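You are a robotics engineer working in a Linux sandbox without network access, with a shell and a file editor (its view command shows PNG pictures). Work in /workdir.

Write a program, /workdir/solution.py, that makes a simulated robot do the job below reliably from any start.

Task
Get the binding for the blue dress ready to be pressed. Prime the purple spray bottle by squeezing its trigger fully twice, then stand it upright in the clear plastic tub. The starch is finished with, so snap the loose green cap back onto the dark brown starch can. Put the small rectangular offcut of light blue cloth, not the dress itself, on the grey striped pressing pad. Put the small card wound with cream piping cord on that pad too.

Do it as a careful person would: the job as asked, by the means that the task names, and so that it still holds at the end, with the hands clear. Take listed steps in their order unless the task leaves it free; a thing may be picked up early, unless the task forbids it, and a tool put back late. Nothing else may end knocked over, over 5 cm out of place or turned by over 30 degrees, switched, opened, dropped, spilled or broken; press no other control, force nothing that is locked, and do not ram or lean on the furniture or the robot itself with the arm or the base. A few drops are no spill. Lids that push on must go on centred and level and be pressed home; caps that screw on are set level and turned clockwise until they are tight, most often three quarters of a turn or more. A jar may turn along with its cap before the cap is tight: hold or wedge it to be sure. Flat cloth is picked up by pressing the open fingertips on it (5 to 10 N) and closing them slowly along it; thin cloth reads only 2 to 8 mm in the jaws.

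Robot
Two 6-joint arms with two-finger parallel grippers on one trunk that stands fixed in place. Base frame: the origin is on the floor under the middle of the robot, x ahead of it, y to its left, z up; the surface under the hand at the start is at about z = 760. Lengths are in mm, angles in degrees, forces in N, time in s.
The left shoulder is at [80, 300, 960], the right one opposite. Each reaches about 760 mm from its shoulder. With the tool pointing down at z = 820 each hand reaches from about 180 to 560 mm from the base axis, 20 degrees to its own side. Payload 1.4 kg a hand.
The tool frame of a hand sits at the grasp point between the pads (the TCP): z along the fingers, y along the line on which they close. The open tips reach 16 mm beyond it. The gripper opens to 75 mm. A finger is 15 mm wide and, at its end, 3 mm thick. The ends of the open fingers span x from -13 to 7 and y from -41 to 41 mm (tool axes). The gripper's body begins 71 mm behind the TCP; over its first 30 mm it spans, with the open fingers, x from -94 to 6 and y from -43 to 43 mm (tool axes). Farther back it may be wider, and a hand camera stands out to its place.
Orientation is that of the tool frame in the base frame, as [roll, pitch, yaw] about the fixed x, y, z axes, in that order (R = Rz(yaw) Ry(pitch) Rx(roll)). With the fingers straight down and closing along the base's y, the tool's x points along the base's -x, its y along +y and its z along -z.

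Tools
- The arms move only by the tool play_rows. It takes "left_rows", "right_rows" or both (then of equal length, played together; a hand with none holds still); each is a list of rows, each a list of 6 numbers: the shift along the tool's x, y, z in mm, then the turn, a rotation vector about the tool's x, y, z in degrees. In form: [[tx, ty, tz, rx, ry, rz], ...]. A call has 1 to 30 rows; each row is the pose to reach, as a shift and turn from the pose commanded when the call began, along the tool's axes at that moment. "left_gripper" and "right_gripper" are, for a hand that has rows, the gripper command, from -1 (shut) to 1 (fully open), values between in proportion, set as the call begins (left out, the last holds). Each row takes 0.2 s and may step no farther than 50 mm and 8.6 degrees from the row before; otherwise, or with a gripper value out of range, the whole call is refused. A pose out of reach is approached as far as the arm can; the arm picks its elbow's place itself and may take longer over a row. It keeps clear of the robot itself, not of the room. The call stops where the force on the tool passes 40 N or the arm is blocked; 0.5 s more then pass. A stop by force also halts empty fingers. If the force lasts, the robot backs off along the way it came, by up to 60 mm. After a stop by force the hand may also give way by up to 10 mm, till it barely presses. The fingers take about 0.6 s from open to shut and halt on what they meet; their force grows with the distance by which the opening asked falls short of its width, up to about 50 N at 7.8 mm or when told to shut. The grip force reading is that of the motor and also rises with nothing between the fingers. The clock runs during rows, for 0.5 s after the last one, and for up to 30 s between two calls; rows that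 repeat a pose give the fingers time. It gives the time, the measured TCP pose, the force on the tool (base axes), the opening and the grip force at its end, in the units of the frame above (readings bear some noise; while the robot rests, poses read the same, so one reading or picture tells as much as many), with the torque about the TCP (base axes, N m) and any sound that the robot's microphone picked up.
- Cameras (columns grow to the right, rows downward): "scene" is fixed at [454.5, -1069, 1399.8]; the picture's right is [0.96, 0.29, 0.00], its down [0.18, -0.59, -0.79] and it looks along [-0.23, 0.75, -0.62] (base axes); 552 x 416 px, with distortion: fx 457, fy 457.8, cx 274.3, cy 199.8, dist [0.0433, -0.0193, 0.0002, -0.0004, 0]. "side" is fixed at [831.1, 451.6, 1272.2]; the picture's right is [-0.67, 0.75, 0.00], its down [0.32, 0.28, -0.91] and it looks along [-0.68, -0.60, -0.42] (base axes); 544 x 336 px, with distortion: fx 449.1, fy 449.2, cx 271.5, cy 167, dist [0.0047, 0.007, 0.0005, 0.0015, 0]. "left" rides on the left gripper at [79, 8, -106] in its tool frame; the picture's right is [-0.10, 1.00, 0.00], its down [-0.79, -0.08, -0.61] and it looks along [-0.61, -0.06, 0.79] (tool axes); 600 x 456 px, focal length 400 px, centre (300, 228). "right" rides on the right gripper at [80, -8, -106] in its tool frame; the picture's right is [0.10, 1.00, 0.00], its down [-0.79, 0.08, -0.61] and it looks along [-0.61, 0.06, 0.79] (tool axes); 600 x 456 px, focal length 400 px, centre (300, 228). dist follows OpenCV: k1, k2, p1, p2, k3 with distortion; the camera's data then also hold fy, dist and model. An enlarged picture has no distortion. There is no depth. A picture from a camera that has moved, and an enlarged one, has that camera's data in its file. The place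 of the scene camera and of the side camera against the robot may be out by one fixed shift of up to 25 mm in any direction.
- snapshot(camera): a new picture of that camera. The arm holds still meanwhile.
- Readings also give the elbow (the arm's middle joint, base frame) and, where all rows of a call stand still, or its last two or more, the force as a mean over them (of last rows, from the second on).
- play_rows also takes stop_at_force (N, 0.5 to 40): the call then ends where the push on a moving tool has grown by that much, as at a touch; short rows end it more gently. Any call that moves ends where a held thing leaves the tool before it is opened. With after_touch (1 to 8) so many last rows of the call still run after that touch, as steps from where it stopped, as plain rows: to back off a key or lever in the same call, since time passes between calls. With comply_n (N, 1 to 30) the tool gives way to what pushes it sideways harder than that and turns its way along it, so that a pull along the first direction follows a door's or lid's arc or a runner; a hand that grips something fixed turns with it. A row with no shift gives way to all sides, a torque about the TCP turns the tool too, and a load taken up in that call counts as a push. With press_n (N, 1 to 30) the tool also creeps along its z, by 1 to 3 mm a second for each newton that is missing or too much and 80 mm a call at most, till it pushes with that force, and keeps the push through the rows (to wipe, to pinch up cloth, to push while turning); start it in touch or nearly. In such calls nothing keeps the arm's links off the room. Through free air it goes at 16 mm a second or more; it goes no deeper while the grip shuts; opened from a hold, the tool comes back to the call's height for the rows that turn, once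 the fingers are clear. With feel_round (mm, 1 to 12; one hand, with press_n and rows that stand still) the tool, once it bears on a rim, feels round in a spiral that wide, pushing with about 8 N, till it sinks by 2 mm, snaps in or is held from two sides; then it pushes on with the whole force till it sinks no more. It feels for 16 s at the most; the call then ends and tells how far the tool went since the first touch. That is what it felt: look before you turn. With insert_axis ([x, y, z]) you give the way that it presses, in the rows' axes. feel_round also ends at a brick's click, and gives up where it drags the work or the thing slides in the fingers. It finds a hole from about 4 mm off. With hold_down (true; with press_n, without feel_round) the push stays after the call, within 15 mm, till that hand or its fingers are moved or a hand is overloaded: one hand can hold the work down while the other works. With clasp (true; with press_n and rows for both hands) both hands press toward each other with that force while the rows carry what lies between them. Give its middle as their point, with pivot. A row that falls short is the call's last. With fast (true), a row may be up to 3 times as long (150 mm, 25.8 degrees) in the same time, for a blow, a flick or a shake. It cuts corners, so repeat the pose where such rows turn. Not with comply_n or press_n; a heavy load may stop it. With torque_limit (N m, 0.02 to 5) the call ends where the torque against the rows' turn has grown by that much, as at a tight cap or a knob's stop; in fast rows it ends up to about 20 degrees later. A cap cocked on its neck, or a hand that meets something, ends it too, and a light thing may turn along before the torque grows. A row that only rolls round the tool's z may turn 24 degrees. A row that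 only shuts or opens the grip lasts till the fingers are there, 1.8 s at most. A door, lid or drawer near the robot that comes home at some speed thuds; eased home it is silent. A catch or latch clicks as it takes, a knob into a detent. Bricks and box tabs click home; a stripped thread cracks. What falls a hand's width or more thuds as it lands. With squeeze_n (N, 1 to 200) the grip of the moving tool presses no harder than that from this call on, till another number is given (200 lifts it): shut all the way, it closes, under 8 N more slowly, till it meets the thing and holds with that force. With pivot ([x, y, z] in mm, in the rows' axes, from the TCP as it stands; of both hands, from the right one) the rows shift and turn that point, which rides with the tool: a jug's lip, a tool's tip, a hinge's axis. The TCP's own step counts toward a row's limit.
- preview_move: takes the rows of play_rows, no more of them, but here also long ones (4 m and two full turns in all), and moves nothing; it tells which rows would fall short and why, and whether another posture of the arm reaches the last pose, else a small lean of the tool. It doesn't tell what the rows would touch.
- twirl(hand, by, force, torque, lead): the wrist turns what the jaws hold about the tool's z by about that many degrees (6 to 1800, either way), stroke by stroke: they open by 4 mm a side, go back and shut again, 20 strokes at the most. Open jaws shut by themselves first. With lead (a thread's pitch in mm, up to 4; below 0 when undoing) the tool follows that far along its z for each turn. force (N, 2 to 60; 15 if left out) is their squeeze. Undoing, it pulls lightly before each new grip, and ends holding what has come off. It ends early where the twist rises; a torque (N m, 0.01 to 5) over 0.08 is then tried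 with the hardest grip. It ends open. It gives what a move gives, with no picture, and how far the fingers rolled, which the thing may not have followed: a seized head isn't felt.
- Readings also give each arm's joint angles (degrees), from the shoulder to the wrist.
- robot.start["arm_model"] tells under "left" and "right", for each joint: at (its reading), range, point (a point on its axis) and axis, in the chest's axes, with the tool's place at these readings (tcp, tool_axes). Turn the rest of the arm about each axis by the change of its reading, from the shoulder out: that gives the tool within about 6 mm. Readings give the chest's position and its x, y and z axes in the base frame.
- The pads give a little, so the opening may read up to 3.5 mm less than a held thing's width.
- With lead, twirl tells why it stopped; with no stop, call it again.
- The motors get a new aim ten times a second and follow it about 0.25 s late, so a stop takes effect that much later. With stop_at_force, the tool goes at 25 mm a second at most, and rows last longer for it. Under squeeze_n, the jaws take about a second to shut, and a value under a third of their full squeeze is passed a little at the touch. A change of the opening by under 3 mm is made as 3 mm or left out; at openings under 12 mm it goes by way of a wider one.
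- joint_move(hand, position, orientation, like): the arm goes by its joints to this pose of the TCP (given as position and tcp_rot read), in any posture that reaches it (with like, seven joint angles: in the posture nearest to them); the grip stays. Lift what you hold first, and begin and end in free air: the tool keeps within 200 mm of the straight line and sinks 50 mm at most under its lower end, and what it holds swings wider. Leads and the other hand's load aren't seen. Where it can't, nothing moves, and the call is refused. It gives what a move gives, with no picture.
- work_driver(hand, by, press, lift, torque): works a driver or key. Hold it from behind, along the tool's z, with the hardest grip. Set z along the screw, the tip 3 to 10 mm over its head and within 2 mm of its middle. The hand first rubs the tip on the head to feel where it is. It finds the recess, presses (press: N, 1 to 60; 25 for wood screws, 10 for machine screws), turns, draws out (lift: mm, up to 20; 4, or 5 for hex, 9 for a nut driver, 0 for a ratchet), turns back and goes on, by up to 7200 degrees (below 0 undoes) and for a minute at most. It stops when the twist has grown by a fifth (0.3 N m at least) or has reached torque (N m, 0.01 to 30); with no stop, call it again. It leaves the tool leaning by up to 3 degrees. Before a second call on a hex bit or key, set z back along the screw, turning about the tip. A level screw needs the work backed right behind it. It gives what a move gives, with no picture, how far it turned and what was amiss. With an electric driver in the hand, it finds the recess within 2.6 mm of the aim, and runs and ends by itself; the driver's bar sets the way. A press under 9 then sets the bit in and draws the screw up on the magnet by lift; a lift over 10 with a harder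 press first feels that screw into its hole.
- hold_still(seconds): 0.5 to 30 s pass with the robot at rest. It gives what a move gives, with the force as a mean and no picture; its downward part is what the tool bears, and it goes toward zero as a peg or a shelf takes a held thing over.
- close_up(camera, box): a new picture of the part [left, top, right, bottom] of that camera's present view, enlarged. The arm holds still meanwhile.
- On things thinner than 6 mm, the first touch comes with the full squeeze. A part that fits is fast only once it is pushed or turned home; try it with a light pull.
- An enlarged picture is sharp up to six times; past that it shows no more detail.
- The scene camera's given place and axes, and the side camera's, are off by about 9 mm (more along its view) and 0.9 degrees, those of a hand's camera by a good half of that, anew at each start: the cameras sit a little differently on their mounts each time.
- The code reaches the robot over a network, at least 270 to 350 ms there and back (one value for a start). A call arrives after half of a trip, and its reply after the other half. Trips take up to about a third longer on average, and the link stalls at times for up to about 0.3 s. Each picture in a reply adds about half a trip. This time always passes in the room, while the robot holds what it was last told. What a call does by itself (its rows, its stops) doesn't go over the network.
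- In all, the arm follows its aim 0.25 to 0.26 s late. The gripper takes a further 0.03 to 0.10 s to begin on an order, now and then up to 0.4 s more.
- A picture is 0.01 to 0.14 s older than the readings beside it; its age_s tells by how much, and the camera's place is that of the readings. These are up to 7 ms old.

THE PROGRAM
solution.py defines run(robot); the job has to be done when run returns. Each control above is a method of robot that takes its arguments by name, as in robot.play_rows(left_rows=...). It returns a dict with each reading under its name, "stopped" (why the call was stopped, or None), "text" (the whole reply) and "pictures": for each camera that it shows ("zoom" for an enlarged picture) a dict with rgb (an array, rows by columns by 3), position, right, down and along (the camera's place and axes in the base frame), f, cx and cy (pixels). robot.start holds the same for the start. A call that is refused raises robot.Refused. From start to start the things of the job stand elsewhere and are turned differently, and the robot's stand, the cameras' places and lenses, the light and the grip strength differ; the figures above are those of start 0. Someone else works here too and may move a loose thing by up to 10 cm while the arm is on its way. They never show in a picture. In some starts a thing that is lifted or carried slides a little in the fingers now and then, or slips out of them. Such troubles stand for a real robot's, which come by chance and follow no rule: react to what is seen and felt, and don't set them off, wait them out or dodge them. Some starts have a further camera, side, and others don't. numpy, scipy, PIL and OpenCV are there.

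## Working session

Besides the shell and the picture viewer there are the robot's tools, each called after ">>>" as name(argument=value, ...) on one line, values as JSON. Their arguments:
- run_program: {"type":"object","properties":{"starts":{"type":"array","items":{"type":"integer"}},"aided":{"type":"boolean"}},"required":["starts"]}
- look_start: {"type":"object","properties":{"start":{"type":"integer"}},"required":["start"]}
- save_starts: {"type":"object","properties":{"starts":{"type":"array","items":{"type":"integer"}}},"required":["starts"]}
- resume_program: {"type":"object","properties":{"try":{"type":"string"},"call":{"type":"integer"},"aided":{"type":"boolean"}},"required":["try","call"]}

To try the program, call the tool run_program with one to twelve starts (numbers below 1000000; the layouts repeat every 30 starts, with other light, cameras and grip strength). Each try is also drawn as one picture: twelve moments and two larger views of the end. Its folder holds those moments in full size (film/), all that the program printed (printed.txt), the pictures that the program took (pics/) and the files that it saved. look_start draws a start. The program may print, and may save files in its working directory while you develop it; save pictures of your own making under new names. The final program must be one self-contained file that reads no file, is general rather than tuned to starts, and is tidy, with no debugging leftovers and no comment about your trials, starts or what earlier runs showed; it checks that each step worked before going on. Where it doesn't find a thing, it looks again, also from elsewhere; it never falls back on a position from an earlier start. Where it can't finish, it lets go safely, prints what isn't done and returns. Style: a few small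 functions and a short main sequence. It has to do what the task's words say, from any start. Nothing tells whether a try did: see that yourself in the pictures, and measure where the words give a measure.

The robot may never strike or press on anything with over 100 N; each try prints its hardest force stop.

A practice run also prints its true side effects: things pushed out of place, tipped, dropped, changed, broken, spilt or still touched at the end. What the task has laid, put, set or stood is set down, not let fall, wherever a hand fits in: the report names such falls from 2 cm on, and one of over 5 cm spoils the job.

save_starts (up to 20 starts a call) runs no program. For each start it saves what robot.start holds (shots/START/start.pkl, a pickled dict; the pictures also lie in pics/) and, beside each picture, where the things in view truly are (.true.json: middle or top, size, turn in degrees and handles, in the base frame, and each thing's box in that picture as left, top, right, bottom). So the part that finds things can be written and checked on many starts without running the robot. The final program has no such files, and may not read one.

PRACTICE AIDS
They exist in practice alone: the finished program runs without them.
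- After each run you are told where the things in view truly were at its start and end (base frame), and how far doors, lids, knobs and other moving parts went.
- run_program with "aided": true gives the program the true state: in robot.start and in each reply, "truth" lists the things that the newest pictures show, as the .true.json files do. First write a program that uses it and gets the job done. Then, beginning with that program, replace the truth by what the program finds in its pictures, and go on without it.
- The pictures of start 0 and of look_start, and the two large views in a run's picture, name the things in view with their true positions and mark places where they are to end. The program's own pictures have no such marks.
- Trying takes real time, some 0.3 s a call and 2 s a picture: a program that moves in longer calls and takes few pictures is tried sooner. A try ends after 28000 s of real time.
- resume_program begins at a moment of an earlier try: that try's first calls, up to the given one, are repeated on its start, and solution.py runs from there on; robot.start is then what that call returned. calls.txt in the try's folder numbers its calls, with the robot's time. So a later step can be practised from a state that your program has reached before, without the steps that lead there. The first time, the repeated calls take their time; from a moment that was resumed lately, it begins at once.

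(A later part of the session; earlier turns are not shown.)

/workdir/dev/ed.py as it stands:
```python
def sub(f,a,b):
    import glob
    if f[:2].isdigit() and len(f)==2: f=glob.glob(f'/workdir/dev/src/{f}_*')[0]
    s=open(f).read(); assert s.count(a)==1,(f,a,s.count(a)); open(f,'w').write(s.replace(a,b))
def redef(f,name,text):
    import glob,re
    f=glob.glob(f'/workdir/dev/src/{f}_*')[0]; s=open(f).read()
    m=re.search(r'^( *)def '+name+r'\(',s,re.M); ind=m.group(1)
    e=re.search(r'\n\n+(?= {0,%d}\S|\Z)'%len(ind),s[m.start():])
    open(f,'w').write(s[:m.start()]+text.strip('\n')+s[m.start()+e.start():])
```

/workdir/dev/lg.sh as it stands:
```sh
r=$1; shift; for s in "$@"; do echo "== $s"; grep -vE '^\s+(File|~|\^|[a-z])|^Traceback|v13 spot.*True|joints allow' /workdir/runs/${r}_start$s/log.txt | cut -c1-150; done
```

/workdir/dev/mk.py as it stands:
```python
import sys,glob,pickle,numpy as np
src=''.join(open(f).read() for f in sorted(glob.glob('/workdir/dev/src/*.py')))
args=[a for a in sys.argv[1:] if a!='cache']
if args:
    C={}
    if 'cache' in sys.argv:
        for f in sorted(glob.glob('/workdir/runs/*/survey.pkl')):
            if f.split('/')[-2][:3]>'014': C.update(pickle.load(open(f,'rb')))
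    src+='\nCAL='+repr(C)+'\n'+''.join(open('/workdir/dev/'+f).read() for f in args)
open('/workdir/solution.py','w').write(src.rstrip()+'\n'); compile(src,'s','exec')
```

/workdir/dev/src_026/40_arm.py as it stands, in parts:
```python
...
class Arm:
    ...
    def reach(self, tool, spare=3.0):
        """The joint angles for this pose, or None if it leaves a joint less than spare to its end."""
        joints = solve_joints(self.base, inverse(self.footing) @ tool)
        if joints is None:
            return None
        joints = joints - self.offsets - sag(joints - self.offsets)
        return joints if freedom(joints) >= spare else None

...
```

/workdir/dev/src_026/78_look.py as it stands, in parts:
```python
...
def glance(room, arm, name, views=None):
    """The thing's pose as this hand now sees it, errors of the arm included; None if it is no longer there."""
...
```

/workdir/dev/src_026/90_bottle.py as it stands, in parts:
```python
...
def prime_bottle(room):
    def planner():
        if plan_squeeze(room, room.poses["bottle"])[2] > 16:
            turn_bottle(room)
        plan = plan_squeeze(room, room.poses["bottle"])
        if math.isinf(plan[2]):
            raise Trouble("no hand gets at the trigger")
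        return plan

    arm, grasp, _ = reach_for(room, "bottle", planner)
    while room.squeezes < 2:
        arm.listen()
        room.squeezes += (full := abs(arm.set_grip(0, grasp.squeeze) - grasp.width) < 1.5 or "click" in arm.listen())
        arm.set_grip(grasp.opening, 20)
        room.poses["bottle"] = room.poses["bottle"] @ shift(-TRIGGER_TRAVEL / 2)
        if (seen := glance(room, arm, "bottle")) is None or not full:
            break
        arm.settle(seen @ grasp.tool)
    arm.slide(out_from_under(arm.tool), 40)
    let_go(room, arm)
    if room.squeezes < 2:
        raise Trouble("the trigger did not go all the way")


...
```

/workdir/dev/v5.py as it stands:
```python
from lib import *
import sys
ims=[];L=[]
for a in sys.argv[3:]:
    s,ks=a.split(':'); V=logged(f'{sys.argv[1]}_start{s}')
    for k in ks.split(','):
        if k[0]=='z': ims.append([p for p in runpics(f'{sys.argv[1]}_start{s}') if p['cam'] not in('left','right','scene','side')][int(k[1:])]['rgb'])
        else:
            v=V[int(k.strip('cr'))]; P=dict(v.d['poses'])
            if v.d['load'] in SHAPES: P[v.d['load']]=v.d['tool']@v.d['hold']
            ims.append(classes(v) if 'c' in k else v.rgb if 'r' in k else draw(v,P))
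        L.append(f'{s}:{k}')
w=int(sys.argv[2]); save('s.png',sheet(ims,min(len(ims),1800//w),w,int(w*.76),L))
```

```bash
cd /workdir/dev; bash lg.sh 021 149 | head -24; python v5.py 026 600 163:20,21,22 171:20,21,22; cp ../view/s.png ../view/s1.png; cat cl.py; python cl.py 026 163 140 165; cat x_sq.py
```

```text
== 149
69 plan bottle right tilt 50 [ 45.  20.  10. -80.  13.  18.] [440.6  37.2 760. ] y-15 l0.0
95 v14 glance right bottle True [442.1  35.8 760.6] y26 l0.2 0.57
100 v15 glance right bottle True [439.4  33.9 761.1] y27 l0.1 0.55
108   grip 24.0 35.4
113 v16 hold bottle 24.0 [138.2   0.6 116.1] [436.9  33.3 773.7] y-15 l0.7 0.65
122 v17 hold bottle 24.0 [138.2   0.5 116. ] [440.   37.  772.4] y-15 l0.1 0.65
124 v17 hold bottle 24.0 [138.2   0.5 116. ] [443.7  38.6 761.7] y-15 l0.7 
130 v18 glance right bottle True [444.8  38.6 760.5] y-15 l0.3 0.54
142 v19 glance left bottle True [444.4  39.8 762.3] y-15 l0.2 0.69
147 v20 glance left bottle True [444.7  38.4 761.5] y-15 l0.6 0.78
153    heard: click
153   grip 51.8 28.4
154 v21 glance left bottle True [438.8  41.  761.6] y-16 l0.6 0.78
160    heard: click
160   grip 48.0 28.2
161 v22 glance left bottle True [425.6  44.9 763.5] y-14 l3.5 0.59
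181 v24 spot bottle 2 True 0.73 [435.9  61.6 761.2] y-2 l0.0
181 ## prime_bottle True
188 v26 spot tub 2 True 0.89 [370.  224.4 760. ] y180 l0.0
188 plan bottle left tilt 40 [-37.  18.   9. -58. -21. -29.] [370.  224.4 764. ] y-0 l0.0
196 v27 glance left bottle True [439.7  62.6 761.2] y-1 l0.1 0.65
201 v28 glance left bottle True [439.6  63.  762. ] y-2 l0.1 0.56
211   grip 24.0 35.8
import pickle,sys,numpy as np
np.set_printoptions(precision=1,suppress=True,linewidth=190)
for l in pickle.load(open(f'/workdir/runs/{sys.argv[1]}_start{sys.argv[2]}/log.pkl','rb')):
    r=l['r']; h=l['hand']
    if float(sys.argv[3])<r['clock']<float(sys.argv[4]): print(r['clock'],h[0],l['tool'][:3,3],l['q'].round(),'cmd-read',l['cmd'][:3,3]-r[h+'_position'],r[h+'_contact_force'],r[h+'_grip_width'],'' if l['known'] else 'UNKNOWN',r['stopped'] or '',r.get('heard') or '')
140.8 l [489.2 -50.9 901.9] [ -21.   62.  -31.  -47.   66. -104.] cmd-read [-1.2 -2.   3.4] [7.2, -1.0, -0.7] 73.9   
142.7 l [489.5 -51.3 910.5] [ -21.   63.  -34.  -43.   66. -102.] cmd-read [-1.7 -1.2 -4.6] [-4.8, 0.9, 1.0] 73.9   
144.0 l [489.2 -51.9 907.3] [ -21.   64.  -36.  -40.   66. -101.] cmd-read [-2.3 -1.5 -4.3] [-5.9, 1.3, 1.1] 73.9   
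145.2 l [487.7 -51.6 897.7] [ -21.   64.  -34.  -43.   66. -102.] cmd-read [-1.3 -2.2  8.5] [5.1, -0.7, -1.7] 73.9   
146.5 l [487.1 -51.5 902.6] [ -21.   64.  -34.  -42.   66. -101.] cmd-read [-0.4 -3.2 12.2] [-7.5, 0.8, -0.6] 73.9   
147.8 l [488.4 -52.5 908.3] [ -21.   64.  -35.  -41.   66. -101.] cmd-read [-0.3 -2.6  9.6] [0.2, 0.0, -2.1] 73.9   
150.1 l [487.2 -52.  910.7] [ -21.   63.  -35.  -40.   66. -101.] cmd-read [ 0.5 -3.4  7.6] [0.2, -0.8, 0.2] 52.9   click
151.9 l [487.8 -52.4 911.4] [ -22.   63.  -34.  -42.   65. -102.] cmd-read [-0.  -2.7  6.9] [-0.9, -0.4, -1.6] 73.9   
153.9 l [484.3 -49.5 903.4] [ -21.   57.  -21.  -58.   65. -109.] cmd-read [ 0.4 -0.7  7.6] [6.7, -1.5, -1.4] 73.9   
155.1 l [484.9 -49.6 906.4] [ -21.   57.  -20.  -59.   65. -110.] cmd-read [ 0.  -0.7  9.6] [6.0, -1.2, -1.1] 73.9   
156.3 l [483.8 -49.  909.2] [ -21.   56.  -20.  -58.   64. -109.] cmd-read [ 1.4 -1.2 10.3] [-3.0, -0.3, -2.4] 73.9   
158.8 l [484.7 -49.2 911.3] [ -21.   56.  -21.  -57.   64. -110.] cmd-read [ 0.1 -1.3  8.2] [5.0, -0.3, 0.2] 53.2   click
160.3 l [485.5 -49.4 912.5] [ -21.   56.  -21.  -57.   64. -110.] cmd-read [-0.3 -0.8  7. ] [1.4, -0.4, -1.6] 73.9   
162.3 l [485.5 -49.4 912.4] [ -21.   56.  -21.  -57.   64. -110.] cmd-read [-0.4 -0.9  7.1] [1.0, -0.5, -1.8] 73.9   
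164.8 l [496.1   6.6 935.9] [-15.  56. -28. -37.  65. -95.] cmd-read [1.1 2.1 3. ] [-5.7, -0.1, -0.4] 73.9   
def trial(room):
    B=room.poses['bottle']; opts=[]
    for arm in room.arms:
        for side in (1,-1):
            for tilt in (-45,-52,-60,-70,80,88):
                g=shift(-15,0,142)@pointing(90*side,tilt)@shift(-7,0,0) if tilt<0 else shift(-15,0,137)@pointing(90*side,tilt)@shift(0,0,-7)
                opts.append((strain(room,arm,B@g,75,('bottle',)),arm.name,side,tilt,g))
    opts.sort(key=lambda o:o[0]); say([(round(o[0],1),*o[1:4]) for o in opts if o[0]<1e9])
    c,h,side,tilt,g=opts[0]; arm=room.arms[h=='right']; tool=B@g
    if c>1e9: return
    room.travel(arm,arm.reach(backed_off(tool))); peek(room,h)
    arm.settle(backed_off(tool)); arm.slide(tool,60); arm.settle(tool); say('miss',to_row(inverse(tool)@arm.tool)); peek(room,h)
    def rep(l): t=TRUE['small spray bottle']; say(l,arm.opening,arm.reading('grip_force'),TRUE['small spray bottle trigger']['now'],t['centre'],t['yaw'],t['tilt'],arm.reply.get('sound'))
    for w in (62,58,54,50,44):
        arm.set_grip(w,30); peek(room,h); rep(w)
    zoom(room,place(B)+120*UP)
    arm.set_grip(75,30); peek(room,h); rep('open')
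    for f in (7,15,25,45):
        arm.set_grip(0,f); peek(room,h); rep(f'F{f}')
    say(arm.reply['text'][:200])
    arm.set_grip(75,30); arm.slide(backed_off(tool)); peek(room,h); rep('end')
```

View /workdir/view/s1.png

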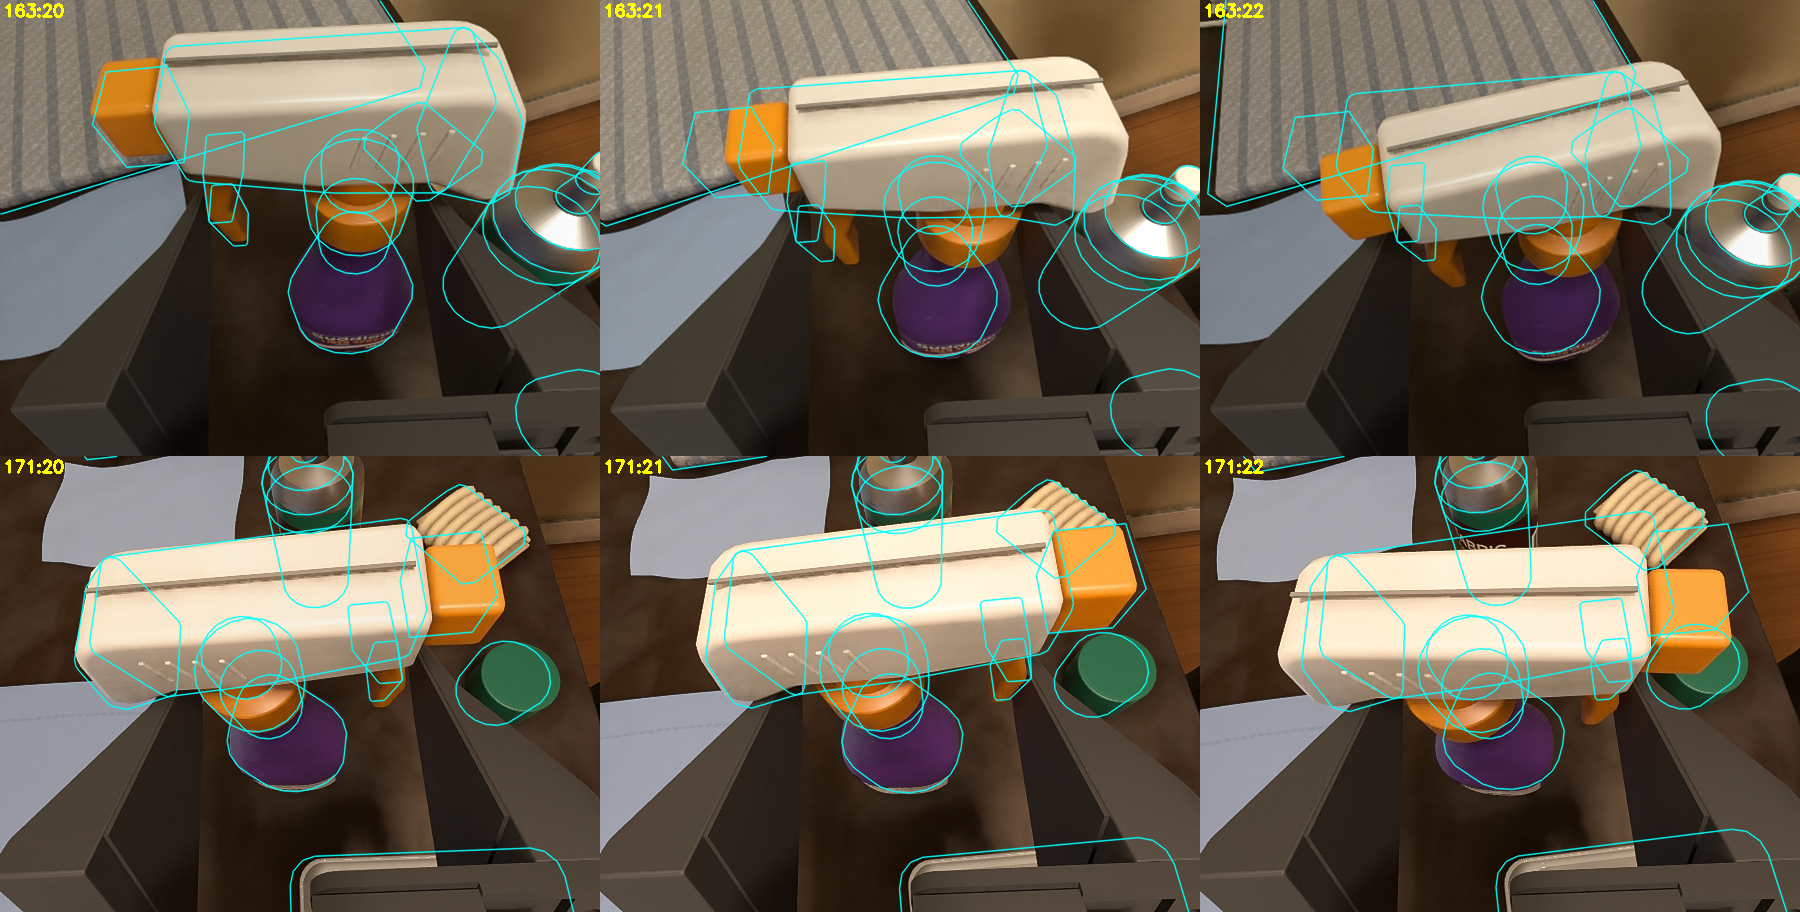

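```bash
cd /workdir/dev; cat > e5.py <<'E'
from ed import *
sub('90','''        if (seen := glance(room, arm, "bottle")) is None or not full:
            break
''','''        seen = glance(room, arm, "bottle")
        if not full or seen is None or arm.reach(seen @ grasp.tool, spare=0) is None:
            break
''')
E
python e5.py; python mk.py x_dbg.py; grep -h -B3 -A3 "slipped" /workdir/runs/02[14]*/log.txt | cut -c1-160
```

```text
388   stop right stopped in row 7 (right hand): the held thing left the tool; the commanded pose is now the measured one
388 v49 hold card 51.3 [ 3.  -0.  24.8] [ 274.5 -364.8  825.4] y125 l0.3 0.73
388 TROUBLE in carry the arm was stopped while it carried the card
391 TROUBLE in check_hold the card slipped out of the fingers
404 v52 spot card 2 True 0.74 [ 277.4 -356.2  760. ] y130 l0.0
404 v52 spot pad 2 True 0.69 [  99.9 -562.2  760. ] y135 l0.0
404 plan card right tilt 10 [-22.  22.  40. -58.  -4.  27.] [ -30.9 -537.4  781. ] y130 l0.0
--
182 v25 hold bottle 23.8 [139.1  -0.  116.6] [500.2  81.9 783.1] y179 l3.8 
184 TROUBLE in set_down the bottle came down on something else
187   stop right stopped in row 4 (right hand): the held thing left the tool; the commanded pose is now the measured one
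187 TROUBLE in check_hold the bottle slipped out of the fingers
199 v27 spot bottle 2 True 0.75 [447.2  67.3 760. ] y-178 l0.0
206 v28 glance left bottle True [447.5  68.1 760.7] y-179 l0.1 0.72
211 v29 glance left bottle True [447.3  64.9 760.3] y-177 l0.5 0.7
--
195 v28 glance left bottle True [431.3  37.2 759.8] y-16 l0.5 0.56
203   grip 23.8 36.2
207   stop left stopped in row 6 (left hand): the held thing left the tool; the commanded pose is now the measured one
207 TROUBLE in check_hold the bottle slipped out of the fingers
216 v30 spot bottle 2 True 0.76 [417.   42.4 760. ] y-16 l0.0
216 v30 spot tub 2 True 0.87 [368.1 226.6 760. ] y-0 l0.0
223 v32 spot tub 2 True 0.88 [369.2 226.3 760. ] y0 l0.0
```

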